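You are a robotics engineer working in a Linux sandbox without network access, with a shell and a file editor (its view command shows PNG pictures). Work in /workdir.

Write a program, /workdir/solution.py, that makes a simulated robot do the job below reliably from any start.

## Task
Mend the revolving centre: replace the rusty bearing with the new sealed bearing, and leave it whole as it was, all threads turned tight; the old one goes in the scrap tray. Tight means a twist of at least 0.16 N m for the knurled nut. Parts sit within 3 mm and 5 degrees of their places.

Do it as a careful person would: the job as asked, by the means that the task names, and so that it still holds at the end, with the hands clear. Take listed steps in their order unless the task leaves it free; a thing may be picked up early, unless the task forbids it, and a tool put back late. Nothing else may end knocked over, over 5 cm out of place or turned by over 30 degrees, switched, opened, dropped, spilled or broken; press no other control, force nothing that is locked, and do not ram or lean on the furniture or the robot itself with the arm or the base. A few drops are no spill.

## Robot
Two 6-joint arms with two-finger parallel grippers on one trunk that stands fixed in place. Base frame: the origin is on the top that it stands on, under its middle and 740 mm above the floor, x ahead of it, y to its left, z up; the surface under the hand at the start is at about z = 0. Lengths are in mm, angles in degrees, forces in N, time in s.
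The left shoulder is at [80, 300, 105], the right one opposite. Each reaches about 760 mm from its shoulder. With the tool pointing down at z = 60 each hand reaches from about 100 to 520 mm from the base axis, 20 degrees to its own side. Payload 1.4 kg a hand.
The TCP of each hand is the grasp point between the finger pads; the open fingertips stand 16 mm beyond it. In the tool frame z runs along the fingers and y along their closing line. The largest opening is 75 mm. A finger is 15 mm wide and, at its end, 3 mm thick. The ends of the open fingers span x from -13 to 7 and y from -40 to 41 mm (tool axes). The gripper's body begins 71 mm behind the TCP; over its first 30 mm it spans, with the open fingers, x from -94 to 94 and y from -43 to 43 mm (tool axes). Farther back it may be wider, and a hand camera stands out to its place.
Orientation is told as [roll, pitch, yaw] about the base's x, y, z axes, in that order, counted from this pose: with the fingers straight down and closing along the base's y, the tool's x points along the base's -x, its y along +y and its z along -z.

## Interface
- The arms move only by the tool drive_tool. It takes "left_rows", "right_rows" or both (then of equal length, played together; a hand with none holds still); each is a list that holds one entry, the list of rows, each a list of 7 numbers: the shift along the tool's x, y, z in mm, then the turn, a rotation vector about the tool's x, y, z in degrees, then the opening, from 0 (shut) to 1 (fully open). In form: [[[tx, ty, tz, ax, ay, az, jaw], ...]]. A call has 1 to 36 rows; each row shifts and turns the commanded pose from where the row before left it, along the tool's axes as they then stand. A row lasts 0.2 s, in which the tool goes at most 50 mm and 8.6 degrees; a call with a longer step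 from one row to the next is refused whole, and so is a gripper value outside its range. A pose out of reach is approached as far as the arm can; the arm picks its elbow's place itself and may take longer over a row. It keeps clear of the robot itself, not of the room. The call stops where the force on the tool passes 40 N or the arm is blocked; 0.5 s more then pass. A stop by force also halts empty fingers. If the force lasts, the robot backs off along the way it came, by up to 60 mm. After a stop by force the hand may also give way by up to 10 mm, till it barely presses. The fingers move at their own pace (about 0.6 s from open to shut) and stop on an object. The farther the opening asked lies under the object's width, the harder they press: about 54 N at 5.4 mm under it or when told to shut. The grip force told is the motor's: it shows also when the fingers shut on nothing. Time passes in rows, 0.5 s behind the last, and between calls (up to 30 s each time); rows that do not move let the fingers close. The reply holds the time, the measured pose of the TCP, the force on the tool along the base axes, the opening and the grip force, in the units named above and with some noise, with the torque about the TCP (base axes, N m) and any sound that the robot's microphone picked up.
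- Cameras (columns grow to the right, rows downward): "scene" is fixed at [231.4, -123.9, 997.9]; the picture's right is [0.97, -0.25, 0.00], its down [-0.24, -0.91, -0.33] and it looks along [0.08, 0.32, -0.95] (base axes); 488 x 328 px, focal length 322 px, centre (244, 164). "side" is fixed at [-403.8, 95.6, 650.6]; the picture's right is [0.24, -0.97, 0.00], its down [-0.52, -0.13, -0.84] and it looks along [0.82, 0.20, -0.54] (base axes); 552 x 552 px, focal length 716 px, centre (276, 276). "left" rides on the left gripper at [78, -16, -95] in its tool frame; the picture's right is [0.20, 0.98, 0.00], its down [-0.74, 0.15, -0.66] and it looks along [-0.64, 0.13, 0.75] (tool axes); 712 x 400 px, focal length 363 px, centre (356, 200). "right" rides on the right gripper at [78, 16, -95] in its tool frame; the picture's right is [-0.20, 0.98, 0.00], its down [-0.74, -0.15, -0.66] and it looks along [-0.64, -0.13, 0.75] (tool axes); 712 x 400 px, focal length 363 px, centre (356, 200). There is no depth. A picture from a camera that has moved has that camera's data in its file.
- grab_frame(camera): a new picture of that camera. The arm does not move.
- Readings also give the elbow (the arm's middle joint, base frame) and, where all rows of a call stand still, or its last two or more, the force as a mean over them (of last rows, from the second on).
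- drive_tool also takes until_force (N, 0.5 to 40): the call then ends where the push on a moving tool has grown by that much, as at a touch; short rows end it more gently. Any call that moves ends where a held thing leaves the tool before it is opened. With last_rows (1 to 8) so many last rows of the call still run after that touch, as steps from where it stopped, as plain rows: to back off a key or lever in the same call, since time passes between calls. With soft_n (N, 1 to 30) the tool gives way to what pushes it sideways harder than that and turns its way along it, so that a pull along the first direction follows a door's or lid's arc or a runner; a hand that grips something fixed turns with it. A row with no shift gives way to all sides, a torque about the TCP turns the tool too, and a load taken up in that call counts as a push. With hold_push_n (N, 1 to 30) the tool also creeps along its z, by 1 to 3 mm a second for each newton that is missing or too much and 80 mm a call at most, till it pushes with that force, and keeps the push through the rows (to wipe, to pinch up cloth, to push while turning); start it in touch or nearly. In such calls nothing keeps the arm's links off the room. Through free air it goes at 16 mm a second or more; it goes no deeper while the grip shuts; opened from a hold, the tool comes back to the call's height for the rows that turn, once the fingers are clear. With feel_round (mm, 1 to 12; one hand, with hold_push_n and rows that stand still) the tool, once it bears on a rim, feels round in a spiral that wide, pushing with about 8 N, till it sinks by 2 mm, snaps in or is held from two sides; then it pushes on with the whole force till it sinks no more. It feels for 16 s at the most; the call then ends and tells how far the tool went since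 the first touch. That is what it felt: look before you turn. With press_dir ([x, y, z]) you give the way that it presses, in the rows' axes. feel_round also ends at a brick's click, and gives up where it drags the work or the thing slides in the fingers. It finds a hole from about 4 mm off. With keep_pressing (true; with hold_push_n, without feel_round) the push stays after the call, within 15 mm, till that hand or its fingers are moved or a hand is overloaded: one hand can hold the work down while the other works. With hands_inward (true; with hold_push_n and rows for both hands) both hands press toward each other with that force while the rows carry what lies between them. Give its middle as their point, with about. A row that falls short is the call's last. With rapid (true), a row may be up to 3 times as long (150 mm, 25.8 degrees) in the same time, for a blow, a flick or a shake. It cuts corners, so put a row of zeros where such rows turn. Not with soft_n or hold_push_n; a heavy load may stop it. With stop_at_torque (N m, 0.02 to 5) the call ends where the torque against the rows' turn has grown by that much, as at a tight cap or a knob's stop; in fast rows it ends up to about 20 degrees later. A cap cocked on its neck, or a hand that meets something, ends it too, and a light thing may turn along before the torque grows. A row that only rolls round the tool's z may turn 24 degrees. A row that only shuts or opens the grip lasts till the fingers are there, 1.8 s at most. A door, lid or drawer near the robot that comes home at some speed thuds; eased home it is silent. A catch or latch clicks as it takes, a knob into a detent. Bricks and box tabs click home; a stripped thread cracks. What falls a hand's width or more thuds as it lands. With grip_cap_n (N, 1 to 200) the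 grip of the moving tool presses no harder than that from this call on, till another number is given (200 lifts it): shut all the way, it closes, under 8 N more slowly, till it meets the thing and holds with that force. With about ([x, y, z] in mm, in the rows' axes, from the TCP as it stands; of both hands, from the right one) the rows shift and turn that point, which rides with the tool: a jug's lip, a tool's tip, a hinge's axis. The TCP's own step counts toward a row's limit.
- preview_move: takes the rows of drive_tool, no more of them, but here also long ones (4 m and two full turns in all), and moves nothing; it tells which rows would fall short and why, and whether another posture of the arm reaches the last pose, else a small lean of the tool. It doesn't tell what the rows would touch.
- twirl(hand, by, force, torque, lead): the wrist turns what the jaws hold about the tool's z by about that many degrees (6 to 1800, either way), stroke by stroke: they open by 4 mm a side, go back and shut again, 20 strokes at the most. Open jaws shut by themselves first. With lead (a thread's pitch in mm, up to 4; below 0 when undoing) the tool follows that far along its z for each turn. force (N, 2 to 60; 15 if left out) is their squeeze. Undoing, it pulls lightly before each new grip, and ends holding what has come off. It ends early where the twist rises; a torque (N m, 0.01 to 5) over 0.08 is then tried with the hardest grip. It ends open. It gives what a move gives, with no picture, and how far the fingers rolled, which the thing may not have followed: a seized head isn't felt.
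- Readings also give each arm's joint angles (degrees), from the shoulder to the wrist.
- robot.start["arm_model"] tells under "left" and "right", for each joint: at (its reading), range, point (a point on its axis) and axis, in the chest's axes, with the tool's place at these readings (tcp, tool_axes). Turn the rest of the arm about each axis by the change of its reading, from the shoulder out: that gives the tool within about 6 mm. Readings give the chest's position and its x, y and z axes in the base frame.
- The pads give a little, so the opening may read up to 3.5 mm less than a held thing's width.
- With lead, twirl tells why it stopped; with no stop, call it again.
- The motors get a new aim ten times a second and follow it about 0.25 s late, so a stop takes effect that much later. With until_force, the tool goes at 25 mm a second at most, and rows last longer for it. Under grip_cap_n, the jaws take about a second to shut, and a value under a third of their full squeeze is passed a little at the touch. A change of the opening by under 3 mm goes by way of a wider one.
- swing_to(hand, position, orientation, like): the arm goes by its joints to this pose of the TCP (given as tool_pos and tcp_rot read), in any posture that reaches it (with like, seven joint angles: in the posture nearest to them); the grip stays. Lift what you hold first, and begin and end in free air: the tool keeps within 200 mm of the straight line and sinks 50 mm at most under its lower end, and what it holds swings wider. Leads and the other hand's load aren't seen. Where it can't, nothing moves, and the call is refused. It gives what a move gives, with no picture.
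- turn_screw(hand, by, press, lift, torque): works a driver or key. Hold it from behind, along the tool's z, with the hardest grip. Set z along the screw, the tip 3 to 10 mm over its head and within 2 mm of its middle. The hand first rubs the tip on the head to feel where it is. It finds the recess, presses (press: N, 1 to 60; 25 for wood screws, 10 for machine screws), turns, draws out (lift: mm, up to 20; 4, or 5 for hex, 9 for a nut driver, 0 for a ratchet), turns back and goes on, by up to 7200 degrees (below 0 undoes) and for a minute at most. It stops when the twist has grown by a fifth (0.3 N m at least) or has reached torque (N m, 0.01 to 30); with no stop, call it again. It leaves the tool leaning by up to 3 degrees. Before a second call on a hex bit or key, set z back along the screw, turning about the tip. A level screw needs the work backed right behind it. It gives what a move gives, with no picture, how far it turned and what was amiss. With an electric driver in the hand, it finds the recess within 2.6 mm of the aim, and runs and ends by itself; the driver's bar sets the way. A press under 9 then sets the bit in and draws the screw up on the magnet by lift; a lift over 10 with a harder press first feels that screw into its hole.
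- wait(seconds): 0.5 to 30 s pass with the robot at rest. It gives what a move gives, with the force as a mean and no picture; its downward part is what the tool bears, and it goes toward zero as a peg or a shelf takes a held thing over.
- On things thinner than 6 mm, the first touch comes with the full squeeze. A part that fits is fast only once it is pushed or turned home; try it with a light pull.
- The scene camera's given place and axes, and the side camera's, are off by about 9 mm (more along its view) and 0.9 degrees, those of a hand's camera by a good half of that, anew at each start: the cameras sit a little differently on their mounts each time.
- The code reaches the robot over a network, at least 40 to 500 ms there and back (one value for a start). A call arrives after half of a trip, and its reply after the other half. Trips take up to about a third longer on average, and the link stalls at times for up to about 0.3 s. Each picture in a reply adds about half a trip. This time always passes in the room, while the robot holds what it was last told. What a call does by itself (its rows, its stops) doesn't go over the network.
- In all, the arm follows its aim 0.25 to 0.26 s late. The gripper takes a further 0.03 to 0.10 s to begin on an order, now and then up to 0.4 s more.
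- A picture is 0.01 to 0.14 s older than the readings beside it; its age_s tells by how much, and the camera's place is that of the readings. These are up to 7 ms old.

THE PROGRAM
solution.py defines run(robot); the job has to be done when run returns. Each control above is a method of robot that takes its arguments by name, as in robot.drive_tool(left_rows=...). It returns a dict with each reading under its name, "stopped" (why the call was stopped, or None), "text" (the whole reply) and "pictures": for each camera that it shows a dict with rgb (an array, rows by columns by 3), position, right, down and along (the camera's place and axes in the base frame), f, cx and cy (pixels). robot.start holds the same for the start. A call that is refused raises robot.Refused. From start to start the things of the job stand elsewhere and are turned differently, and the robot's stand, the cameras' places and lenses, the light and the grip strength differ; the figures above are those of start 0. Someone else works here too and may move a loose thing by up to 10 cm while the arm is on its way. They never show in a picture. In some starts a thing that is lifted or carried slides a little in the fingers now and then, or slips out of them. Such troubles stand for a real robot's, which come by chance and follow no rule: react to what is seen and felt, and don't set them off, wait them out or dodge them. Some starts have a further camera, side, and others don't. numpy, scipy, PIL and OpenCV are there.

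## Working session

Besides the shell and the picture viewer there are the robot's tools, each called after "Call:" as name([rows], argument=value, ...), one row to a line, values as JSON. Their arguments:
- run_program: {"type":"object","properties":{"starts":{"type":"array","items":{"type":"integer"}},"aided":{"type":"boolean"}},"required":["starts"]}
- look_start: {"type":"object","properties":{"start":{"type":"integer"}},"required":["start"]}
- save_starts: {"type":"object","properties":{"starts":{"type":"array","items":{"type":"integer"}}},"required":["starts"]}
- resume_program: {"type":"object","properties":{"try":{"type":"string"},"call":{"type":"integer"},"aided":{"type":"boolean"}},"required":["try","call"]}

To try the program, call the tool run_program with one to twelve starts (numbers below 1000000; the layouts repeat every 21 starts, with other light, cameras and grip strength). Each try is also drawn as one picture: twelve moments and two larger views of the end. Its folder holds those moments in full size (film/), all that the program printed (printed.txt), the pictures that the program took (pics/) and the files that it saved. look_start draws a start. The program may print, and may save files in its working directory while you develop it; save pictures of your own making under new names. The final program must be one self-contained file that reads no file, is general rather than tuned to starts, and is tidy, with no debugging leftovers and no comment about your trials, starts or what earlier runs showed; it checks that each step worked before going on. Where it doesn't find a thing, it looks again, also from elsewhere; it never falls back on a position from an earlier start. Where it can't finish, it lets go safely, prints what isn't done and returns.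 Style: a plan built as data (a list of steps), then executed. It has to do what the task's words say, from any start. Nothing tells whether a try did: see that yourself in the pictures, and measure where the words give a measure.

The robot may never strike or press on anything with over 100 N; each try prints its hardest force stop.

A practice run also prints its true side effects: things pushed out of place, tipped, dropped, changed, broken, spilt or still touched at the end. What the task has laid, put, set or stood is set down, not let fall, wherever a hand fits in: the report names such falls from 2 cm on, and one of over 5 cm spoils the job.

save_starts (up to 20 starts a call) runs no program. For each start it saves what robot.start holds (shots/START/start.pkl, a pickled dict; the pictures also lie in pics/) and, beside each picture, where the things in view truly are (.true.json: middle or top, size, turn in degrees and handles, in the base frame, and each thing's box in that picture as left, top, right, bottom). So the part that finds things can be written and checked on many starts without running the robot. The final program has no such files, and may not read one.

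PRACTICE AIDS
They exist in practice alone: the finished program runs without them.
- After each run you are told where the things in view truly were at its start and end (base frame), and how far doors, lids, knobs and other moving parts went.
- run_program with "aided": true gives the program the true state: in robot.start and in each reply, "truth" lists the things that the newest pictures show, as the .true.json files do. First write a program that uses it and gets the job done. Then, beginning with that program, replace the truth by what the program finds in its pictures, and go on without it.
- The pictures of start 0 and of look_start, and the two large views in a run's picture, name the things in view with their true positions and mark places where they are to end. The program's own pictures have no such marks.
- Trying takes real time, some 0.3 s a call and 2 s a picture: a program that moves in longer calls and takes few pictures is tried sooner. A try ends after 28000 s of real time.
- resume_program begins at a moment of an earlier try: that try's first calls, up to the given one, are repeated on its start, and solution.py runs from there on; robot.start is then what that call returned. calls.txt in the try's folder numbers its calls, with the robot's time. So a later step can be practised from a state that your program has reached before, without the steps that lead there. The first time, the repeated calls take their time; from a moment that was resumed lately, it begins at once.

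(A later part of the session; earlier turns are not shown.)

```bash
cd /workdir && ls && wc -l src/*.py && cat mk.sh && cat src/d_arm.py
```

```text
__pycache__
dev
mk.sh
mont.py
pics
runs
shots
solution.py
src
src_v1
start0
summ.py
v
zoom.py
   74 src/a_geometry.py
  186 src/b_shapes.py
  184 src/c_vision.py
  109 src/c_wmap.py
  295 src/d_arm.py
  108 src/e_room.py
  539 src/f_job.py
 1495 total
#!/bin/bash
# mk.sh [extra dev files]: dev build with logging hooks; mk.sh final: clean build
cd /workdir
if [ "$1" = final ]; then cat src/*.py > solution.py; else cat src/*.py "$@" dev/hooks.py > solution.py; fi
python3 -m py_compile solution.py
# --------------------------------------------------------------------- arm

FULL_OPENING = 75.0
GRASP = pose((0, 0, 19), FINGERS_DOWN)  # a well held part, in the tool frame
PINCH = np.array([0, 0, 10])  # the middle of the pads' hold on it


class Setback(Exception):
    """A step didn't work."""


def pitched(pitch):
    """The grasp with the part turned about the fingers' closing line."""
    return pose(PINCH, turn((0, pitch, 0))) @ shifted(GRASP, -PINCH)


def pitch_of(grasp):
    return heading(-grasp[[2, 0], 2])


def over(where, z, yaw, grasp=GRASP):
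    """The tool's pose when it holds a part upright over the place, its bottom at z."""
    return standing(*where[:2, 3], z, yaw) @ inv(grasp)


def partway(start, end, share):
    swing = turn_vector(end[:3, :3] @ start[:3, :3].T)
    return pose(start[:3, 3] + share * (end[:3, 3] - start[:3, 3]), turn(share * swing) @ start[:3, :3])


class Kinematics:
    """The arm's joints, by the model that the robot gives."""

    def __init__(self, model, chest):
        self.at, self.limits = np.array(model["at"]), np.array(model["range"]).T
        self.points, self.axes = np.add(model["point"], chest), np.array(model["axis"])
        axes = Rotation.from_matrix(np.transpose(model["tool_axes"])).as_matrix()
        self.tool = pose(np.add(model["tcp"], chest), axes)
        self.root = self.points[0, :2]

    def forward(self, joints):
        """The tool's pose, its change with each joint, and a point on each joint."""
        moved, points, axes = np.eye(4), [], []
        for point, axis, angle in zip(self.points, self.axes, joints - self.at):
            points.append(carry(moved, point))
            axes.append(moved[:3, :3] @ axis)
            turned = turn(axis * angle)
            moved = moved @ pose(point - turned @ point, turned)
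        tool, points = moved @ self.tool, np.array(points)
        return tool, np.c_[np.radians(np.cross(axes, tool[:3, 3] - points)), axes].T, points

    def inverse(self, goal):
        """The joint angles, limits aside, that put the tool there; None if it is too far."""
        joints = self.at.copy()
        joints[0] = heading(goal[:2, 3] - self.root) * self.axes[0, 2]
        for _ in range(25):
            tool, change, _ = self.forward(joints)
            miss = np.r_[goal[:3, 3] - tool[:3, 3], turn_vector(goal[:3, :3] @ tool[:3, :3].T)]
            if np.abs(miss).max() < 0.02:
                return joints
            step = np.linalg.lstsq(change, miss, rcond=1e-4)[0]
            joints += step * min(1, 25 / np.abs(step).max())
        return None

    def leeway(self, joints):
        """How far the joints are from their limits."""
        if joints is None:
            return -np.inf
        return np.minimum(joints - self.limits[0], self.limits[1] - joints)[self.axes.any(axis=1)].min()


class Lean:
    """How the hand's true tilt (about x and y) and height differ from the readings.

    It is learnt from the pictures, as offsets of the joints plus a part that
    changes smoothly from place to place, plus the joints' play.
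    """
    OFFSETS = np.array([1.5, 1.5, 0.0, 1.5, 3.0, 3.0, 3.0])
    SMOOTH, EXTENT, PLAY = np.array([0.6, 0.6, 2.0]), 120.0, np.array([0.3, 0.3, 0.8])

    def __init__(self, kinematics):
        self.kinematics = kinematics
        self.postures, self.values, self.covariance = [], np.zeros(0), np.zeros((0, 0))

    def posture(self, joints):
        tool, change, _ = self.kinematics.forward(joints)
        return tool[:3, 3], change[[3, 4, 2]] * self.OFFSETS

    def shared(self, one, others):
        blocks = [one[1] @ other[1].T
                  + np.diag(self.SMOOTH ** 2) * np.exp(-0.5 * (norm(one[0] - other[0]) / self.EXTENT) ** 2)
                  for other in others]
        return np.hstack([np.zeros((3, 0))] + blocks)

    def expect(self, joints):
        """The mean and covariance of the difference at these joint angles."""
        here = self.posture(joints)
        shared = self.shared(here, self.postures)
        gain = np.linalg.solve(self.covariance, shared.T).T
        return gain @ self.values, self.shared(here, [here]) - gain @ shared.T + np.diag(self.PLAY ** 2)

    def learn(self, joints, value, doubt):
        here = self.posture(joints)
        shared = self.shared(here, self.postures)
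        own = self.shared(here, [here]) + np.diag(self.PLAY ** 2) + doubt
        self.covariance = np.block([[self.covariance, shared.T], [shared, own]])
        self.postures.append(here)
        self.values = np.r_[self.values, value]

    @staticmethod
    def applied(tool, lean):
        return pose(tool[:3, 3] + lean[2] * UP, turn((lean[0], lean[1], 0)) @ tool[:3, :3])


class Arm:
    """One arm with its gripper and camera. Goals are true poses; aims are poses as the arm reads them."""
    WIGGLE = np.array([1.6, -2.0, 0.0, 2.6, -1.6, 1.4, 0.0])

    def __init__(self, robot, side):
        self.robot, self.side, self.reply = robot, side, robot.start
        self.kinematics = Kinematics(robot.start["arm_model"][side], robot.start["chest position"])
        self.root = standing(*self.kinematics.root)
        self.lean = Lean(self.kinematics)
        self.aim, self.opening = self.read_pose, FULL_OPENING
        self.mount, self.calibrated = inv(self.read_pose) @ View(robot.start["pictures"][side]).pose, False

    def reading(self, name):
        return np.array(self.reply[f"{self.side}_{name}"], float)

    @property
    def read_pose(self):
        axes = Rotation.from_euler("xyz", self.reading("tcp_rot"), degrees=True).as_matrix()
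        return pose(self.reading("tool_pos"), axes @ FINGERS_DOWN)

    @property
    def joints(self):
        return self.reading("joint angles")

    @property
    def width(self):
        return float(self.reading("grip_width"))

    @property
    def tool(self):
        return Lean.applied(self.read_pose, self.lean.expect(self.joints)[0])

    @property
    def yaw(self):
        return heading(self.tool[:3, 1]) - 90

    def azimuth(self, where):
        return heading(where[:3, 3] - self.root[:3, 3])

    def aim_for(self, goal):
        """The aim for a goal, with the fingers leaning outward if the joints need that."""
        tip, across = (goal @ GRASP)[:3, 3], toward(self.azimuth(goal) + 90)
        for angle in np.r_[0:10, 10:61:2]:
            leaned = pose(tip, turn(-angle * across)) @ shifted(goal, -tip)
            joints = self.kinematics.inverse(leaned)
            if joints is not None:
                aim = Lean.applied(leaned, -self.lean.expect(joints)[0])
                if self.kinematics.leeway(self.kinematics.inverse(aim)) > 3:
                    return aim
        raise Setback("the place is out of reach")

    def attained(self, goal):
        """The true pose that the tool takes for a goal, and two points of the wrist."""
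        aim = self.aim_for(goal)
        joints = self.kinematics.inverse(aim)
        return Lean.applied(aim, self.lean.expect(joints)[0]), self.kinematics.forward(joints)[2][4:6]

    def faces(self, goal, where):
        """Whether the camera has the place in its picture when the tool is at the goal."""
        seen = inv(self.attained(goal)[0] @ self.mount) @ where
        return (np.abs(seen[:2, 3]) < np.multiply((0.8, 0.47), seen[2, 3])).all()

    def way(self, goals, pace):
        """Aims that lead through the goals, at most `pace` apart."""
        aims = [self.aim]
        for goal in goals:
            start, end = aims[-1], self.aim_for(goal)
            step = inv(start) @ end
            count = int(max(norm(step[:3, 3]) / pace, norm(turn_vector(step[:3, :3])) / 8)) + 1
            aims += [partway(start, end, row / count) for row in range(1, count + 1)]
        return aims[1:]

    def wiggled(self, aims, sizes):
        """The aims with all joints swinging to and fro, which frees them of their friction."""
        change = self.kinematics.forward(self.kinematics.inverse(aims[-1]))[1] @ self.WIGGLE
        swings = np.outer(sizes * (-1) ** np.arange(len(aims)), change)
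        return [pose(aim[:3, 3] + swing[:3], turn(swing[3:]) @ aim[:3, :3]) for aim, swing in zip(aims, swings)]

    def rows(self, aims):
        steps = [inv(start) @ end for start, end in zip([self.aim] + aims, aims)]
        rows = [np.r_[step[:3, 3], turn_vector(step[:3, :3]), self.opening / FULL_OPENING].tolist() for step in steps]
        return {f"{self.side}_rows": [rows]}

    def reaches(self, route, descent, margin):
        """Whether the arm keeps clear of the robot's body on the route, and on the descent shifted by the margin."""
        aims = [self.aim_for(goal) for goal in route] + [shifted(self.aim_for(goal), margin) for goal in descent]
        return "fall short" not in self.robot.preview_move(**self.rows(aims))["text"]

    def follow(self, aims, **options):
        """Drive through the aims, a row each."""
        for first in range(0, len(aims), 36):
            chunk = aims[first:first + 36]
            self.reply = self.robot.drive_tool(**self.rows(chunk), **options)
            if self.reply["stopped"] or "out of reach" in self.reply["text"]:
                self.aim = self.read_pose
                raise Setback(self.reply["stopped"] or "the arm falls short")
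            self.aim = chunk[-1]

    def move(self, *goals, pace=20):
        self.follow(self.way(goals, pace))

    def ease(self, goal, pace=1.5):
        """Creep to the goal with a slight wiggle, which keeps the hand on its line."""
        aims = self.way([goal], pace)
        self.follow(self.wiggled(aims, 0.45) + aims[-1:])

    def settle(self, goal, tolerance):
        """Move to the goal in free air, and trim the command till the hand rests there."""
        aim, trim = self.aim_for(goal), pose()
        for trial in range(4):
            miss = norm((self.read_pose @ GRASP - aim @ GRASP)[:3, 3] * (1, 1, 0.6))
            if trial == 3 and miss > tolerance + 3:
                self.aim = trim @ aim
                raise Setback("the hand doesn't get there")
            if trial:
                self.aim = partway(aim, self.read_pose, 0.5 + 0.5 * ramp(miss, 1, 4))
                trim = trim @ aim @ inv(self.aim)
            if miss < tolerance and norm(turn_vector((inv(aim) @ self.read_pose)[:3, :3])) < 3 or trial == 3:
                return
            self.follow(self.way([goal], 15) + self.wiggled([aim] * 14, np.linspace(1, 0.3, 14)) + [aim])

    def open(self, opening):
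        """Stop pushing and open the fingers."""
        self.follow([partway(self.aim, shifted(self.read_pose, 3 * UP), row / 3) for row in (1, 2, 3)])
        self.opening = min(opening, FULL_OPENING)
        self.follow([self.aim] * 3)

    def shut(self, force):
        self.opening = 0
        self.follow([self.aim] * 4, grip_cap_n=force)

    def grips(self, part):
        return self.opening == 0 and -3.5 < self.width - 2 * part.radius < 2

    def view(self):
        view = View(self.robot.grab_frame(camera=self.side)["pictures"][self.side])
        if not self.calibrated:
            self.calibrate(view)
        view.pose = self.tool @ self.mount
        view.blockers = [(Fingers(self.width), inv(self.mount))]
        return view

    def calibrate(self, view):
        """Find how the camera sits on the hand, from the open fingers in its picture."""
        fit = view.find(Fingers(self.width),
                        lambda guess: inv(self.mount @ pose(guess[:3] * (3.5, 3.5, 7), turn(0.4 * guess[3:]))),
                        np.outer(np.linspace(-4, 4, 41), np.eye(6)[2]), 45, kept=8)
        if fit.score > 0.6:
            self.mount, self.calibrated = inv(fit.pose), True

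    def sight(self, view, shape, expected, doubt, height=0.0, fallen=False):
        """The pose of a thing that stands near the expected one, truest at that height on it, or None.

        A fallen thing may lie any way round. The sight also teaches the lean,
        and sets the view's pose by the thing.
        """
        read, (lean, covariance) = self.read_pose, self.lean.expect(self.joints)
        spread = np.linalg.cholesky(covariance)

        def thing(guess):
            moved = shifted(expected, (*doubt * guess[3:5], 0))
            return shape.tumbled(moved, (*180 * guess[5:], 0)) if fallen else moved @ standing(0, 0, 0, 4 * guess[5])

        def place(guess):
            return inv(Lean.applied(read, lean + spread @ guess[:3]) @ self.mount) @ thing(guess)

        guesses = scattered(int(6 * doubt + 6 * spread[2, 2]), np.ones(6))
        if fallen:
            guesses = np.pad(tumbles(expected) / 180, ((1, 0), (5, 0)))
        fit = view.find(shape, place, guesses, int(15 + 3 * doubt), 60 if fallen else 3 + len(guesses) // 25)
        if fit.score < 0.5 or norm(fit.guess[:3]) > 6:
            return None
        after = inv(inv(fit.information + np.eye(len(fit.guess)))[:3, :3])
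        alone = inv(after - 0.999 * np.eye(3))
        self.lean.learn(self.joints, lean + spread @ alone @ after @ fit.guess[:3], spread @ alone @ spread.T)
        found = thing(fit.guess)
        found[:2, 3] = carry(self.tool @ self.mount @ fit.pose, height * UP)[:2]
        view.pose = found @ inv(fit.pose)
        return found
```

```bash
cd /workdir && cat src/e_room.py && cat src/a_geometry.py && cat src/b_shapes.py
```

```text
# -------------------------------------------------------------------- room

TRAVEL = 136.0  # a carried part's bottom is this high


def hand_points():
    """Points that fill the closing fingers, the gripper's body and the camera, in the tool frame."""
    points = np.mgrid[-90:100:12, -88:89:12.5, -107:17:12].reshape(3, -1).T
    x, y, z = np.abs(points + (45, 0, 89)).T
    fingers = np.any([Fingers(opening).holds(points, 2) for opening in (25, 50, FULL_OPENING)], axis=0)
    return points[fingers | (z < 20) & ((x < 46) | (y < 30))]


def risk(gap):
    """The cost of passing a thing at that gap."""
    return 400 / min(gap, 28) if gap > 9 else np.inf


@cache
def enclosing_planes(thing):
    """For each of the thing's hulls, planes that touch it at its faces, edges and corners."""
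    slants = [turn(yaw * UP) @ turn((0, slant, 0))[:, 2] for yaw in range(0, 360, 45) for slant in (0, 45, 90)]
    planes = []
    for hull in thing.hulls:
        normals = np.unique(np.vstack([ConvexHull(hull).equations[:, :3], slants]).round(3), axis=0)
        planes.append(np.c_[normals, -(hull @ normals.T).max(axis=0)])
    return planes


class Room:
    """Where the things were last seen, and how much room they leave."""
    HAND, PITCHES = hand_points(), (0, 13, -13, 26, -26, 39, -39, 46, -46)
    TRUNK = Round([(0, 52), (45, 52)]), Round([(0, 22), (900, 22)])
    SHOULDER = Round([(0, 42), (45, 42)])

    def __init__(self, arms):
        self.places, self.taken = {}, []
        self.fixed = [(part, pose()) for part in self.TRUNK] + [(self.SHOULDER, arm.root) for arm in arms]

    def gaps(self, points, but=None):
        """How far each point is from the nearest thing."""
        things = [(thing, where) for thing, where in chain(self.fixed, self.places.items()) if thing is not but]
        hulls = [planes @ inv(where) for thing, where in things for planes in enclosing_planes(thing)]
        return np.min([(points @ planes[:, :3].T + planes[:, 3]).max(axis=-1) for planes in hulls], axis=0)

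    def inward(self, where):
        """The level direction from the place to the nearest part of the robot's body."""
        body = min((place for _, place in self.fixed), key=lambda place: apart(place, where))
        return toward(heading((body - where)[:, 3]))

    def clearance(self, arm, goals, but=None):
        """The least gap that the hand and wrist leave at these goals. The fingers may come nearer than the rest."""
        try:
            tools, wrists = zip(*map(arm.attained, goals))
        except Setback:
            return -np.inf
        hands, fingers = np.array([carry(tool, self.HAND) for tool in tools]), self.HAND[:, 2] > -60
        return min((self.gaps(hands, but) + 5 * fingers).min(), self.gaps(np.array(wrists)).min() - 55,
                   hands[:, ~fingers, 2].min())

    def best_stance(self, arm, where, but, cost):
        """The hand's yaw and pitch of least cost and risk on its way down to the place, or None."""
        stances, heights = [], np.r_[TRAVEL, where[2, 3] + (85, 50, 22, 0)]
        for turned, pitch in product(range(-100, 101, 10), self.PITCHES):
            yaw, twist = arm.azimuth(where) + turned, 0.03 * abs(turned)
            stances.append((twist + cost(over(where, where[2, 3], yaw, pitched(pitch))), twist, yaw, pitch))
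        best, choice = np.inf, None
        for least, twist, yaw, pitch in sorted(stances):
            if least + risk(np.inf) >= best:
                break
            descent = [over(where, z, yaw, pitched(pitch)) for z in heights]
            if least + risk(gap := self.clearance(arm, descent, but)) >= best:
                continue
            total = risk(gap) + twist + cost(arm.attained(descent[-1])[0])
            route = total < best and self.route(arm, where, yaw)
            for margin, total in ((22, total), (12, total + risk(gap))):
                if route and total < best and arm.reaches(route, descent, margin * self.inward(where)):
                    best, choice = total, (yaw, pitch)
        return choice

    def route(self, arm, where, yaw, z=TRAVEL):
        """Goals at that height from the hand to the place, bent toward the shoulder if need be; none if all is barred."""
        start = arm.tool @ GRASP
        shares = np.linspace(0, 1, int(apart(start, where) / 40) + 4)
        turns = [wrapped(arm.yaw - arm.azimuth(start)), wrapped(yaw - arm.azimuth(where))]
        nearest = np.clip(min(apart(start, arm.root), apart(where, arm.root)), 118, 150)
        for bend in (0, 40, 100, 200, -60):
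            goals = []
            for share in shares:
                point = partway(start, where, share)
                reach = max(apart(point, arm.root) - bend * np.sin(np.pi * share), nearest)
                point = arm.root @ standing(0, 0, 0, arm.azimuth(point)) @ standing(reach, 0)
                goals.append(over(point, z, arm.azimuth(point) + np.interp(share, (0, 1), turns)))
            if self.clearance(arm, goals) > min(5, self.clearance(arm, goals[:1]) - 3):
                return goals
        return []

    def free_spot(self, arms):
        """A place on the table near the centre that has room round it and that these arms reach."""
        spots = np.mgrid[165:500:15, -600:600:15, 5:6].reshape(3, -1).T
        merit = np.minimum(self.gaps(spots), 85) - 0.1 * norm(spots - self.places[FOOT][:3, 3], axis=1)
        for arm in arms:
            merit -= 2 * np.maximum(np.abs(norm(spots - arm.root[:3, 3], axis=1) - 280) - 90, 0)
        for where in self.taken:
            merit -= np.maximum(100 - norm(spots - where[:3, 3], axis=1), 0)
        return standing(*spots[merit.argmax(), :2])


"""Replace the rusty bearing of the revolving centre with the sealed one.

Lengths are in mm and angles in degrees. A pose is a 4 x 4 matrix. Things are
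found by fitting the edges of their known shapes to the pictures.
"""
from contextlib import suppress
from functools import cache
from itertools import chain, product

import cv2
import numpy as np
from numpy.linalg import inv, norm
from scipy.spatial import ConvexHull
from scipy.spatial.transform import Rotation

# ---------------------------------------------------------------- geometry

UP = np.array([0.0, 0.0, 1.0])
FINGERS_DOWN = np.diag([-1.0, 1.0, -1.0])


def turn(vector):
    """The rotation matrix of a rotation vector."""
    return cv2.Rodrigues(np.radians(np.array(vector, float)))[0]


def turn_vector(axes):
    return Rotation.from_matrix(axes).as_rotvec(degrees=True)


def pose(position=(0, 0, 0), axes=np.eye(3)):
    result = np.eye(4)
    result[:3, :3], result[:3, 3] = axes, position
    return result


def standing(x, y, z=0.0, yaw=0.0):
    return pose((x, y, z), turn((0, 0, yaw)))


def shifted(start, shift):
    return pose(shift) @ start


def carry(by, points):
    return np.asarray(points, float) @ by[:3, :3].T + by[:3, 3]


def heading(vector):
    return np.degrees(np.arctan2(vector[1], vector[0]))


def toward(yaw):
    return turn(yaw * UP)[:, 0]


def wrapped(angle):
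    return (angle + 180) % 360 - 180


def apart(one, other):
    """The level distance between two poses."""
    return norm(one[:2, 3] - other[:2, 3])


def ramp(values, none, full):
    return np.clip((values - none) / (full - none), 0, 1)


def tilt(where):
    """The angle between the pose's z axis and that of its frame."""
    return np.degrees(np.arctan2(norm(where[:2, 2]), where[2, 2]))


# ------------------------------------------------------------------ shapes
# A shape lists its edges as rows of point, tangent and tone. Seen from the eye
# an edge runs anticlockwise round its inner side; the tone tells how that side
# differs from the outer one. Its hulls are sets of points that together enclose it.

ANY, DARK, BRIGHT, BLUE, NOT_BLUE = range(5)
TONES = np.array([[0, 0, 0], [-0.3, -0.75, -0.6], [0.58, 0.58, 0.58], [-0.8, -0.4, 1.0], [0.8, 0.4, -1.0]])


def corners(x, y, height):
    """The corners of a box that stands round the origin."""
    return np.array(list(product((-x, x), (-y, y), (0, height))))


def line(a, b, count, tone=ANY):
    a, b = np.array(a, float), np.array(b, float)
    share = (np.arange(count)[:, None] + 0.5) / count
    return np.c_[a + share * (b - a), np.tile([*(b - a) / norm(b - a), tone], (count, 1))]


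def circle(radius, z, tone=ANY, x=0.0):
    count = int(8 + 2.2 * radius)
    angle = np.arange(count) * 2 * np.pi / count
    cos, sin, one = np.cos(angle), np.sin(angle), np.ones(count)
    return np.c_[x + radius * cos, radius * sin, z * one, -sin, cos, 0 * one, tone * one]


def box_outline(middle, half, radius, eye, tone, spacing=3.5):
    """The outline of a box whose edges are rounded by the radius."""
    half = np.array(half, float) - radius
    edges = []
    for along, one, other in ((0, 1, 2), (1, 2, 0), (2, 0, 1)):
        axis = np.eye(3)[along]
        for signs in ((1, 1), (1, -1), (-1, 1), (-1, -1)):
            corner = np.zeros(3)
            corner[[one, other]] = signs
            centre = middle + corner * half
            sight = (eye - centre) * (1 - axis)
            if sight[one] * signs[0] * sight[other] * signs[1] >= 0:
                continue
            out = np.zeros(3)
            out[[one, other]] = np.abs(sight[[other, one]]) * signs / norm(sight)
            way = axis * half * np.sign(sight[one] * out[other] - sight[other] * out[one])
            centre = centre + radius * out
            edges.append(line(centre - way, centre + way, int(2 * half[along] / spacing) + 1, tone))
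    return edges


class Round:
    """A turned part about its z axis, from the (z, radius) corners of its outside and bore.

    Its rests are the tilts at which it may be laid on the table.
    """

    def __init__(self, outside, bore=((0, 0),), rims=(), rims_below=(), rests=(0,)):
        self.outside, self.bore, self.rests = np.array(outside, float), np.array(bore, float), rests
        self.height, self.radius = self.outside.max(axis=0)
        self.middle = self.height / 2 * UP
        self.rims = [circle(*rim) for rim in rims]
        self.rims_below = [circle(*rim) * (1, 1, 1, -1, -1, -1, 1) for rim in rims_below]
        self.hulls = [[turn(yaw * UP) @ (radius, 0, z) for z, radius in outside for yaw in range(0, 360, 30)]]

    def lowest(self, where):
        """The height of its lowest point at that pose."""
        return where[2, 3] + (self.outside @ (where[2, 2], -norm(where[:2, 2]))).min()

    def tumbled(self, where, rotation):
        """Its pose after a rotation about its middle, resting as low as before."""
        turned = where @ pose(self.middle, turn(rotation)) @ pose(-self.middle)
        return shifted(turned, (self.lowest(where) - self.lowest(turned)) * UP)

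    def holds(self, points, margin=0.0):
        radius, z = np.hypot(points[..., 0], points[..., 1]), points[..., 2]
        return ((z > self.outside[0, 0] - margin) & (z < self.height + margin)
                & (radius < np.interp(z, *self.outside.T) + margin)
                & (radius >= np.interp(z, *self.bore.T) - margin))

    def edges(self, eye):
        edges = self.rims + (self.rims_below if eye[2] < 0 else [])
        for (z0, r0), (z1, r1) in zip(self.outside, self.outside[1:]):
            if z1 - z0 < 5:
                continue
            cos = (r0 + (r1 - r0) * (eye[2] - z0) / (z1 - z0)) / (norm(eye[:2]) + 1e-9)
            if abs(cos) < 0.95:
                for side in (1, -1):
                    angle = np.arctan2(eye[1], eye[0]) + side * np.arccos(cos)
                    out = np.array([np.cos(angle), np.sin(angle), 0])
                    ends = [r0 * out + z0 * UP, r1 * out + z1 * UP][::side]
                    edges.append(line(*ends, int((z1 - z0) / 3)))
        return np.vstack(edges)


class Foot:
    """The centre's block, with a bolted lug at each end."""
    BLOCK, ROUNDING = np.array([39.63, 34.62, 15.55]), 2.8
    LUGS = np.array([62.2, 11.8, 3.8])
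    BOLT_X, BOLT_RADIUS, BOLT_TOP = 52.33, 4.62, 10.2
    hulls = [corners(40, 35, 31), corners(62, 12, 10)]

    def holds(self, points, margin=0.0):
        beyond = np.abs(points - self.BLOCK[2] * UP) - (self.BLOCK - self.ROUNDING)
        return ((norm(np.maximum(beyond, 0), axis=-1) < self.ROUNDING + margin)
                | (np.abs(points - self.LUGS[2] * UP) < self.LUGS + margin).all(axis=-1))

    def edges(self, eye):
        return np.vstack(
            box_outline(self.BLOCK[2] * UP, self.BLOCK, self.ROUNDING, eye, DARK)
            + box_outline(self.LUGS[2] * UP, self.LUGS, 0.3, eye, DARK, 2.5)
            + [circle(self.BOLT_RADIUS, self.BOLT_TOP, BRIGHT, x) for x in (self.BOLT_X, -self.BOLT_X)])


class Stack:
    """Shapes on one axis, each at its height."""

    def __init__(self, *layers):
        self.layers = layers

    def holds(self, points, margin=0.0):
        return np.any([shape.holds(points - z * UP, margin) for shape, z in self.layers], axis=0)

    def edges(self, eye):
        return np.vstack([shape.edges(eye - z * UP) + z * np.eye(7)[2] for shape, z in self.layers])


class Fingers:
    """Both fingers at an opening, in the tool frame."""
    FRONT, TIP, HEEL, SLOPE, FLARE = 6.5, 16.1, -5.4, 0.82, 0.5
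    THICKNESS = np.array([(-50.0, 23.9), (-10.8, 7.55), (16.1, 2.76)])

    def __init__(self, opening):
        self.half = opening / 2

    def back(self, z):
        return self.HEEL - self.SLOPE * (self.TIP - z)

    def holds(self, points, margin=0.0):
        x, y, z = points[..., 0], np.abs(points[..., 1]) - self.half, points[..., 2]
        return ((z < self.TIP + margin) & (x < self.FRONT + margin) & (x > self.back(z) - margin)
                & (y > -margin) & (y < np.interp(z, *self.THICKNESS.T) + margin))

    def outline(self, side):
        points = [(self.FRONT, self.half + thickness, z) for z, thickness in self.THICKNESS]
        points += [(self.FRONT, self.half, self.TIP), (self.HEEL, self.half, self.TIP),
                   (self.back(-25), self.half + self.FLARE, -25)]
        return (np.array(points) * (1, side, 1))[::side]

    def edges(self, eye):
        return np.vstack([line(a, b, int(2 + 3 * np.sqrt(norm(b - a))), DARK) for side in (1, -1)
                          for a, b in zip(self.outline(side), self.outline(side)[1:])])


class Leaflet:
    """The leaflet's sloping sheet."""
    SHEET = [(210, 37, 265), (-210, 37, 265), (-210, -96, 2), (210, -96, 2)]
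    SIDES = np.vstack([line(a, b, 36, BRIGHT) for a, b in zip(SHEET, SHEET[1:] + SHEET[:1])])
    hulls = [np.vstack([SHEET, corners(210, 96, 2)])]

    def holds(self, points, margin=0.0):
        return np.zeros(points.shape[:-1], bool)

    def edges(self, eye):
        return self.SIDES


class Tray:
    """The scrap tray's four walls."""
    HALF, FLOOR = np.array([75, 55]), 4.0
    hulls = ([corners(3, 55, 30) + (x, 0, 0) for x in (-72, 72)]
             + [corners(75, 3, 30) + (0, y, 0) for y in (-52, 52)])


def bearing(seal_tone, race_tone):
    top, bottom = ([(17.8, z, seal_tone), (13.47, z, race_tone), (10.43, z)] for z in (16, 0))
    return Round([(0, 21), (16, 21)], [(0, 10.43)], [(21, 16), (21, 0)] + top, bottom)


FOOT, LEAFLET, TRAY = Foot(), Leaflet(), Tray()
SPINDLE = Round([(30, 15.7), (50.3, 15.7), (52, 13), (58, 13), (58.01, 10), (72, 10), (74, 8), (74.01, 6),
                 (99, 6), (100, 4), (109.5, 4), (111, 2.9)], rims=[(15.7, 50.3, BRIGHT), (2.9, 111)])
NUT = Round([(0, 8.5), (5.69, 8.5), (5.7, 12.8), (16, 12.8)], [(0, 4.25)],
            [(12.8, 16), (12.8, 5.7), (4.25, 16), (8.5, 0.3)], [(4.25, 0)])
CONE = Round([(0, 27.5), (21.8, 27.5), (40, 14.47)], [(15, 21.4), (15.01, 6.42)],
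             [(27.5, 0), (27.5, 21.8), (14.47, 40), (6.42, 40)], [(21.4, 0), (6.42, 15)], rests=(0, 125.6))
SEALED, RUSTY = bearing(BLUE, NOT_BLUE), bearing(DARK, BRIGHT)
```

```bash
cd /workdir && sed -n 1,420p src/f_job.py
```

```text
# --------------------------------------------------------------------- job

SEATS = {RUSTY: 58.0, SEALED: 58.0, CONE: 59.5, NUT: 99.6}  # the height of each part's bottom on the spindle
HEAD = Stack((CONE, SEATS[CONE]), (NUT, SEATS[NUT]))
WHOLE = Stack((FOOT, 0), (HEAD, 0))
THREAD_START, THREAD_LEAD = 107.3, 1.25
SNUG, TIGHT = 0.2, 0.35  # N m beyond the free-running twist; 0.16 is asked for
CARRYING_GRIP, TURNING_GRIP = 18, 45  # N
NOOKS = [(FOOT, 30, 25), (FOOT, 55, 45), (TRAY, 35, 20)]  # where a part doesn't stand out from afar
TRIES = 6


class Job:
    """The steps of the repair. One arm moves at a time, while the other waits aside."""

    def __init__(self, robot):
        self.robot = robot
        self.arms = [Arm(robot, side) for side in ("left", "right")]
        self.room = Room(self.arms)
        self.places = self.room.places
        self.held, self.pitch, self.grasp = None, 0.0, GRASP
        self.fallen, self.scene_shift, self.twists = set(), np.zeros(3), []

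    # Moving about

    @property
    def height(self):
        """The height at which a well held part's bottom would be."""
        return (self.arm.tool @ GRASP)[2, 3]

    @property
    def askew(self):
        return abs(pitch_of(self.grasp)) > 8

    @property
    def worker(self):
        return self.nearest_arm(self.places[FOOT])

    def nearest_arm(self, where):
        return min(self.arms, key=lambda arm: apart(arm.root, where))

    def use(self, arm):
        if arm is not self.arm:
            self.withdraw()
            self.arm = arm

    def rise(self):
        """Lift the hand, keeping as much of its pitch as the arm can."""
        pitch, yaw, z = pitch_of(inv(self.arm.tool)), self.arm.yaw, TRAVEL
        here = self.arm.tool @ pitched(pitch)
        for _ in range(4):
            if self.height > TRAVEL - 10:
                return
            goals = [over(here, z, yaw, pitched(share * pitch)) for share in (1, 0.5, 0)]
            self.arm.move(max(goals, key=lambda goal: min(self.room.clearance(self.arm, [goal]), 0)), pace=12)
            z += min(TRAVEL - self.height, 12)
        raise Setback("the hand doesn't come up")

    def travel(self, where, yaw, pitch=0):
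        self.rise()
        if not self.held:
            self.arm.opening = FULL_OPENING
        z = TRAVEL + 20 * self.askew
        if not (route := self.room.route(self.arm, where, yaw, z)):
            raise Setback("there is no free way")
        self.arm.move(*route, over(route[-1] @ GRASP, z, yaw, pitched(pitch)), pace=25)

    def withdraw(self):
        azimuth = 80 * np.sign(self.arm.root[1, 3])
        self.travel(self.arm.root @ standing(0, 0, 0, azimuth) @ standing(200, 0), azimuth)

    def recover(self):
        """After a setback, free the hand, note a part that was lost and let go of what isn't carried."""
        if "robot's body" in self.arm.reply["text"]:
            self.arm.follow([shifted(self.arm.aim, -15 * self.room.inward(self.arm.aim))])
        if self.held and not self.arm.grips(self.held):
            here = self.arm.tool @ GRASP
            over_spindle = apart(here, self.places[FOOT]) < 10
            self.places[self.held] = self.seat(self.held) if over_spindle else self.grounded(here)
            self.fallen.add(self.held)
            self.held, self.grasp = None, GRASP
        if not self.held and self.arm.opening == 0 and self.arm.width > 5:
            self.arm.open(self.arm.width + 20)

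    # Looking

    def view(self):
        """A picture from the hand, which also tells how a held part sits in the fingers."""
        view = self.arm.view()
        if self.held:
            def place(guess):
                slide = pose(guess[:3] * (2.5, 0.7, 2.5), turn((guess[3], 0, 0)))
                return inv(self.arm.mount) @ slide @ pitched(self.pitch + 5 * guess[4])

            fit = view.find(self.held, place, scattered(24, (1, 1, 1, 1, 2)), 25)
            if not self.arm.grips(self.held):
                raise Setback("the part has left the fingers")
            if fit.score > 0.4:
                self.grasp = self.arm.mount @ fit.pose
            view.blockers.append((self.held, inv(self.arm.mount) @ self.grasp))
        return view

    def look_at(self, where, back=45):
        """A picture of the place, best with the hand that far short of it."""
        self.rise()
        for short, turned in product((back, 0, 110), (0, 45, -45, 90, -90)):
            yaw = self.arm.azimuth(where) + turned
            vantage = standing(*where[:2, 3], 0, yaw) @ standing(-short, 0)
            if (route := self.room.route(self.arm, vantage, yaw)) and self.arm.faces(route[-1], where):
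                self.travel(vantage, yaw)
                return self.view()
        raise Setback("the place can't be looked at")

    def fixed_view(self, camera):
        view = View(self.robot.grab_frame(camera=camera)["pictures"][camera])
        view.pose = shifted(view.pose, self.scene_shift * (camera == "scene"))
        return view

    def overviews(self):
        """Ever more looks at the table: from the fixed cameras, then from each hand."""
        self.withdraw()
        for camera in ("scene", "side"):
            if camera in self.robot.start["pictures"]:
                yield Overview(self.fixed_view(camera))
        for arm, azimuth in product([self.arm] if self.held else self.arms, range(-70, 71, 35)):
            with suppress(Setback):
                self.use(arm)
                yield Overview(self.look_at(arm.root @ standing(0, 0, 0, azimuth) @ standing(170, 0)))

    def in_tray(self, where):
        return TRAY in self.places and (np.abs((inv(self.places[TRAY]) @ where)[:2, 3]) < TRAY.HALF - 8).all()

    def grounded(self, where):
        """An upright pose on what lies under the place."""
        on_foot = (np.abs((inv(self.places[FOOT]) @ where)[:2, 3]) < FOOT.BLOCK[:2]).all()
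        return standing(*where[:2, 3], 2 * FOOT.BLOCK[2] if on_foot else TRAY.FLOOR * self.in_tray(where))

    def seat(self, part):
        return shifted(self.places[FOOT], SEATS[part] * UP)

    def mounted(self, part):
        return part in self.places and part.lowest(self.places[part]) > SEATS[part] - 5

    def see_centre(self, view, but=None):
        """Measure the centre's place anew."""
        parts = [(part, SEATS[part]) for part in SEATS if self.mounted(part) and part is not but]
        for doubt in (2, 8):
            found = self.arm.sight(view, Stack((FOOT, 0), (SPINDLE, 0), *parts), self.places[FOOT], doubt,
                                   min(self.height, SPINDLE.height))
            if found is not None:
                self.places[FOOT] = self.places[SPINDLE] = found
                return found
        raise Setback("the centre isn't seen")

    def sight_on_spindle(self, part, view, fallen):
        """The part's pose on the spindle, or None. A fallen part may sit cocked."""
        def place(guess):
            level = inv(view.pose) @ self.places[FOOT] @ pose(z * UP + guess[:3] * (play, play, 20))
            return level @ part.tumbled(pose(), (*cocking * guess[3:], 0))

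        z = part.lowest(self.places[part])
        play, cocking, repeats = (2, 10, 6) if fallen else (0.4, 0, 1)
        heights = np.r_[z, np.arange(SEATS[part], SPINDLE.height + 1, 1.5).repeat(repeats)]
        guesses = scattered(len(heights), (0, 0, 0, 1, 1))
        guesses[:, 2] = (heights - z) / 20
        fit = view.find(part, place, guesses, int(5 * play), 3 + repeats)
        found = view.pose @ fit.pose
        likely = fit.score > 0.45 + 0.1 * fallen and norm(fit.guess) < 6
        return found if likely and part.lowest(found) > SEATS[part] - 4 else None

    def sight_loose(self, part, view, doubt, fallen):
        """The pose of a part that lies about, or None. A bearing is the same either way up."""
        found = self.arm.sight(view, part, self.places[part], doubt, fallen=fallen)
        if found is None or self.room.gaps(carry(found, part.middle), part) < 0:
            return None
        return part.tumbled(found, (180, 0, 0)) if part in (RUSTY, SEALED) and tilt(found) > 100 else found

    def see(self, part, view, doubt):
        """Measure the part's place anew, near where it is thought to be."""
        if mounted := self.mounted(part):
            view.blockers.append((part, inv(view.pose) @ shifted(self.places[FOOT], self.places[part][2, 3] * UP)))
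            self.see_centre(view, but=part)
            view.blockers.pop()
        else:
            view.blockers.append((Stack((FOOT, 0), (SPINDLE, 0)), inv(view.pose) @ self.places[FOOT]))
        for fallen in (True,) if part in self.fallen else (False, True):
            found = self.sight_on_spindle(part, view, fallen) if mounted else self.sight_loose(part, view, doubt, fallen)
            if found is not None:
                self.places[part] = found
                return
        del self.places[part]
        raise Setback("the part isn't where it was")

    def held_offset(self):
        """Where the held part's bottom is, counted from the foot of the centre."""
        view = self.view()
        centre = self.see_centre(view)
        return (view.pose @ inv(self.arm.mount) @ self.grasp - centre)[:3, 3]

    def leads(self, part):
        """The places at which the part may be, the likeliest first."""
        if part in self.places:
            yield self.places[part]
        yield self.seat(part)
        for overview in self.overviews():
            for merit, where in overview.candidates(part, part)[:3]:
                if merit > 0.2 and self.room.gaps(where[:3, 3] + 5 * UP) > -4:
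                    yield self.grounded(where)
        for (thing, *nook), signs in product(NOOKS, product((-1, 1), repeat=2)):
            if thing in self.places:
                yield self.grounded(self.places[thing] @ standing(*np.multiply(nook, signs)))

    def stance(self, part):
        """The best yaw and pitch for gripping a loose part, or None."""
        def cost(tool):
            across, along = (inv(tool) @ self.places[part])[1:3, 2].clip(-1, 1)
            return 1.7 * np.degrees(np.arccos(-along)) + 0.3 * np.degrees(np.arcsin(across)) ** 2

        return self.room.best_stance(self.arm, self.stand_in(part), part, cost)

    def stand_in(self, part):
        """Where an upright part would stand to be gripped at the same point as this one."""
        point = carry(self.places[part] @ inv(GRASP), PINCH) - carry(inv(GRASP), PINCH)
        return standing(*point[:2], max(point[2], part.lowest(self.places[part])))

    def locate(self, part):
        """Find the part, if possible with a hand that can grip it."""
        for lead in self.leads(part):
            self.places[part] = lead
            arms = sorted(self.arms, key=lambda arm: apart(arm.root, lead) - 120 * (arm is self.worker))
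            try:
                for arm in arms + arms[:1]:
                    self.use(arm)
                    if self.mounted(part) or self.stance(part):
                        break
                return self.see(part, self.look_at(lead, 20 if self.mounted(part) else 45), 15)
            except Setback as setback:
                print(f"Looking further: {setback}.")
                self.places.pop(part, None)
        raise Setback("the part isn't found")

    def locate_tray(self):
        """Look at the tray from close by, till it is seen where it was expected."""
        overviews = self.overviews()
        for _ in range(10):
            expected = self.places.get(TRAY)
            if expected is not None:
                overview = Overview(self.look_at(expected, 70))
            elif (overview := next(overviews, None)) is None:
                break
            merit, found = overview.tray()
            self.places.pop(TRAY, None)
            if merit > 0.22:
                self.places[TRAY] = found
                if expected is not None and apart(found, expected) < 20:
                    return found
        raise Setback("the tray isn't found")

    # Handling

    def close_on(self, part, yaw, pitch, lifts, force=CARRYING_GRIP):
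        """Come down to the part, looking at it from each of these heights over it, and grip it."""
        def goal(lift):
            stand = self.stand_in(part)
            return over(stand, stand[2, 3] + lift + abs(pitch) / 15, yaw, pitched(pitch))

        for lift in lifts:
            self.arm.settle(goal(lift), 2.5 + lift / 10)
            self.see(part, self.view(), 2 + lift / 10)
        self.arm.settle(goal(0), 1.3)
        grasp = inv(self.arm.tool) @ self.places[part]
        if abs(grasp[1, 2]) > 0.4:
            raise Setback("the part lies across the fingers")
        self.arm.shut(force)
        if not self.arm.grips(part):
            raise Setback("the fingers missed the part")
        self.pitch = pitch_of(grasp)

    def pick_up(self, part):
        self.locate(part)
        where, mounted = self.stand_in(part), self.mounted(part)
        if not (stance := (self.arm.azimuth(where), 0) if mounted else self.stance(part)):
            raise Setback("there is no room for the hand")
        self.travel(where, *stance)
        if mounted and part is NUT:
            self.unscrew()
        else:
            self.close_on(part, *stance, (35, 0) if mounted else (55, 20, 0))
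        self.held, self.grasp, where = part, pitched(self.pitch), self.places.pop(part)
        self.fallen.discard(part)
        if mounted:
            self.arm.ease(over(where, TRAVEL, self.arm.yaw), pace=2.5)
        self.rise()

    def take(self, part):
        """Get the part squarely into the hand that works on the centre, by way of the table if need be."""
        for _ in range(TRIES):
            if self.held is part and self.arm is self.worker and not self.askew:
                return
            if self.held:
                self.park()
            self.pick_up(part)
        raise Setback("the part doesn't come to sit squarely in the fingers")

    def lower(self, start, gap):
        """Ease the tool down from the start till the held part rests, which it should after that gap."""
        heights = [self.height]
        for depth in np.arange(5, gap + 35, 5):
            self.arm.ease(shifted(start, -depth * UP))
            heights.append(self.height)
            if len(heights) > 3 and heights[-3] - heights[-1] < 3:
                return
        raise Setback("the part finds no rest")

    def let_go(self, where):
        part, self.held, self.grasp = self.held, None, GRASP
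        self.places[part] = where
        self.arm.open(2 * part.radius + 20)
        self.see(part, self.view(), 8 if part in self.fallen else 4)

    def set_down(self, where, on=None):
        """Set the held part down there, as upright as the hand can turn it, else crosswise for the next grip."""
        def goal(lift):
            tool = over(where, 0, yaw, pitched(pitch))
            return shifted(tool, (where[2, 3] + lift - self.held.lowest(tool @ self.grasp)) * UP)

        def cost(tool):
            angle = tilt(tool @ self.grasp)
            rest = min(self.held.rests, key=lambda rest: abs(angle - rest))
            lengthwise = abs(tool[:3, 0] @ toward(self.arm.azimuth(where)))
            return 1.7 * abs(angle - rest) + rest * (1.7 + 0.1 * lengthwise)

        if not (stance := self.room.best_stance(self.arm, where, on, cost)):
            raise Setback("there is no room for the hand")
        yaw, pitch = stance
        self.travel(where, yaw, pitch)
        self.arm.move(goal(40), pace=15)
        self.view()
        self.arm.move(goal(12), pace=6)
        self.lower(goal(12), 12)
        resting = self.arm.tool @ self.grasp
        if self.held.lowest(resting) > where[2, 3] + 12:
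            raise Setback("something lies under the part")
        if tilt(resting) > 15:
            self.fallen.add(self.held)
        self.let_go(standing(*carry(resting, self.held.middle)[:2], where[2, 3]))

    def park(self):
        """Set the held part down on a bare spot of the table."""
        for _ in range(5):
            spot = self.room.free_spot({self.arm, self.worker})
            if Overview(self.look_at(spot)).bare(spot):
                return self.set_down(spot)
            self.room.taken.append(spot)
        raise Setback("no bare spot is found")

    # The nut

    def swing(self, z, way, start=-90, end=90):
        """Turn the hand about the spindle, along the thread if it grips: way 1 undoes, way -1 tightens."""
        centre, climb = self.places[FOOT], THREAD_LEAD / 360 * (self.arm.opening == 0)
        self.arm.move(*[over(centre, z + way * (angle + 90) * climb, self.arm.azimuth(centre) + way * angle, self.grasp)
                        for angle in np.r_[start + 30:end:30, end]])

    def strokes(self, way):
        """Grip the nut again and again for half a turn that way. Gives its height each time."""
        yaw = self.arm.azimuth(self.places[FOOT]) - 90 * way
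        self.travel(self.places[FOOT], yaw)
        self.close_on(NUT, yaw, 0, (18, 0), TURNING_GRIP)
        for _ in range(22):
            z = self.places[NUT][2, 3]
            yield z
            self.arm.open(2 * NUT.radius + 20)
            self.swing(z + 1, -way)
            self.close_on(NUT, yaw, 0, (0,), TURNING_GRIP)
        raise Setback("the nut doesn't follow its thread")

    def unscrew(self):
        for z in self.strokes(1):
            self.swing(z, 1)
            if z > THREAD_START - 2:
                before = self.height
                self.arm.ease(over(self.places[FOOT], before + 12, self.arm.yaw))
                if self.height > before + 4:
                    return

    def tighten(self):
        """Run the nut down in steps, shorter near its seat, till the twist has risen and stays up."""
        self.mount(NUT)
        for z in self.strokes(-1):
            angle, felt = -90, 0
            while angle < 90 or felt:
                step = 3 if felt else 10 if z < SEATS[NUT] + 1.3 else 30
                self.swing(z, -1, angle, angle + step)
                self.twists.append(self.arm.reading("wrist_torque")[2])
                angle, twist = angle + step, self.twists[-1] - np.median(self.twists)
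                felt = felt + 1 if twist > SNUG and angle < 105 else 0
                if felt > 10 or felt > 1 and twist > TIGHT:
                    return self.arm.open(2 * NUT.radius + 20)

    # Steps

    def survey(self):
        """Take both arms out of the way, find the centre, and note what else stands on the table."""
        scenes = [Overview(View(self.robot.start["pictures"]["scene"]))]
        self.note_things(scenes)
        for self.arm in self.arms:
            self.withdraw()
        scenes.append(Overview(self.fixed_view("scene")))
        self.note_things(scenes)
        for overview in chain(scenes, self.overviews()):
            for merit, lead in overview.candidates(FOOT, WHOLE, range(-90, 90, 15), 24)[:2]:
                likely = merit > 0.3 and self.room.gaps(lead[:3, 3] + 5 * UP, SEALED) > 0
                if not likely or (centre := self.find_centre(lead)) is None:
                    continue
                if overview in scenes:
                    self.scene_shift = (centre - lead)[:3, 3]
                for thing, where in self.places.items():
                    self.places[thing] = shifted(where, self.scene_shift)
```

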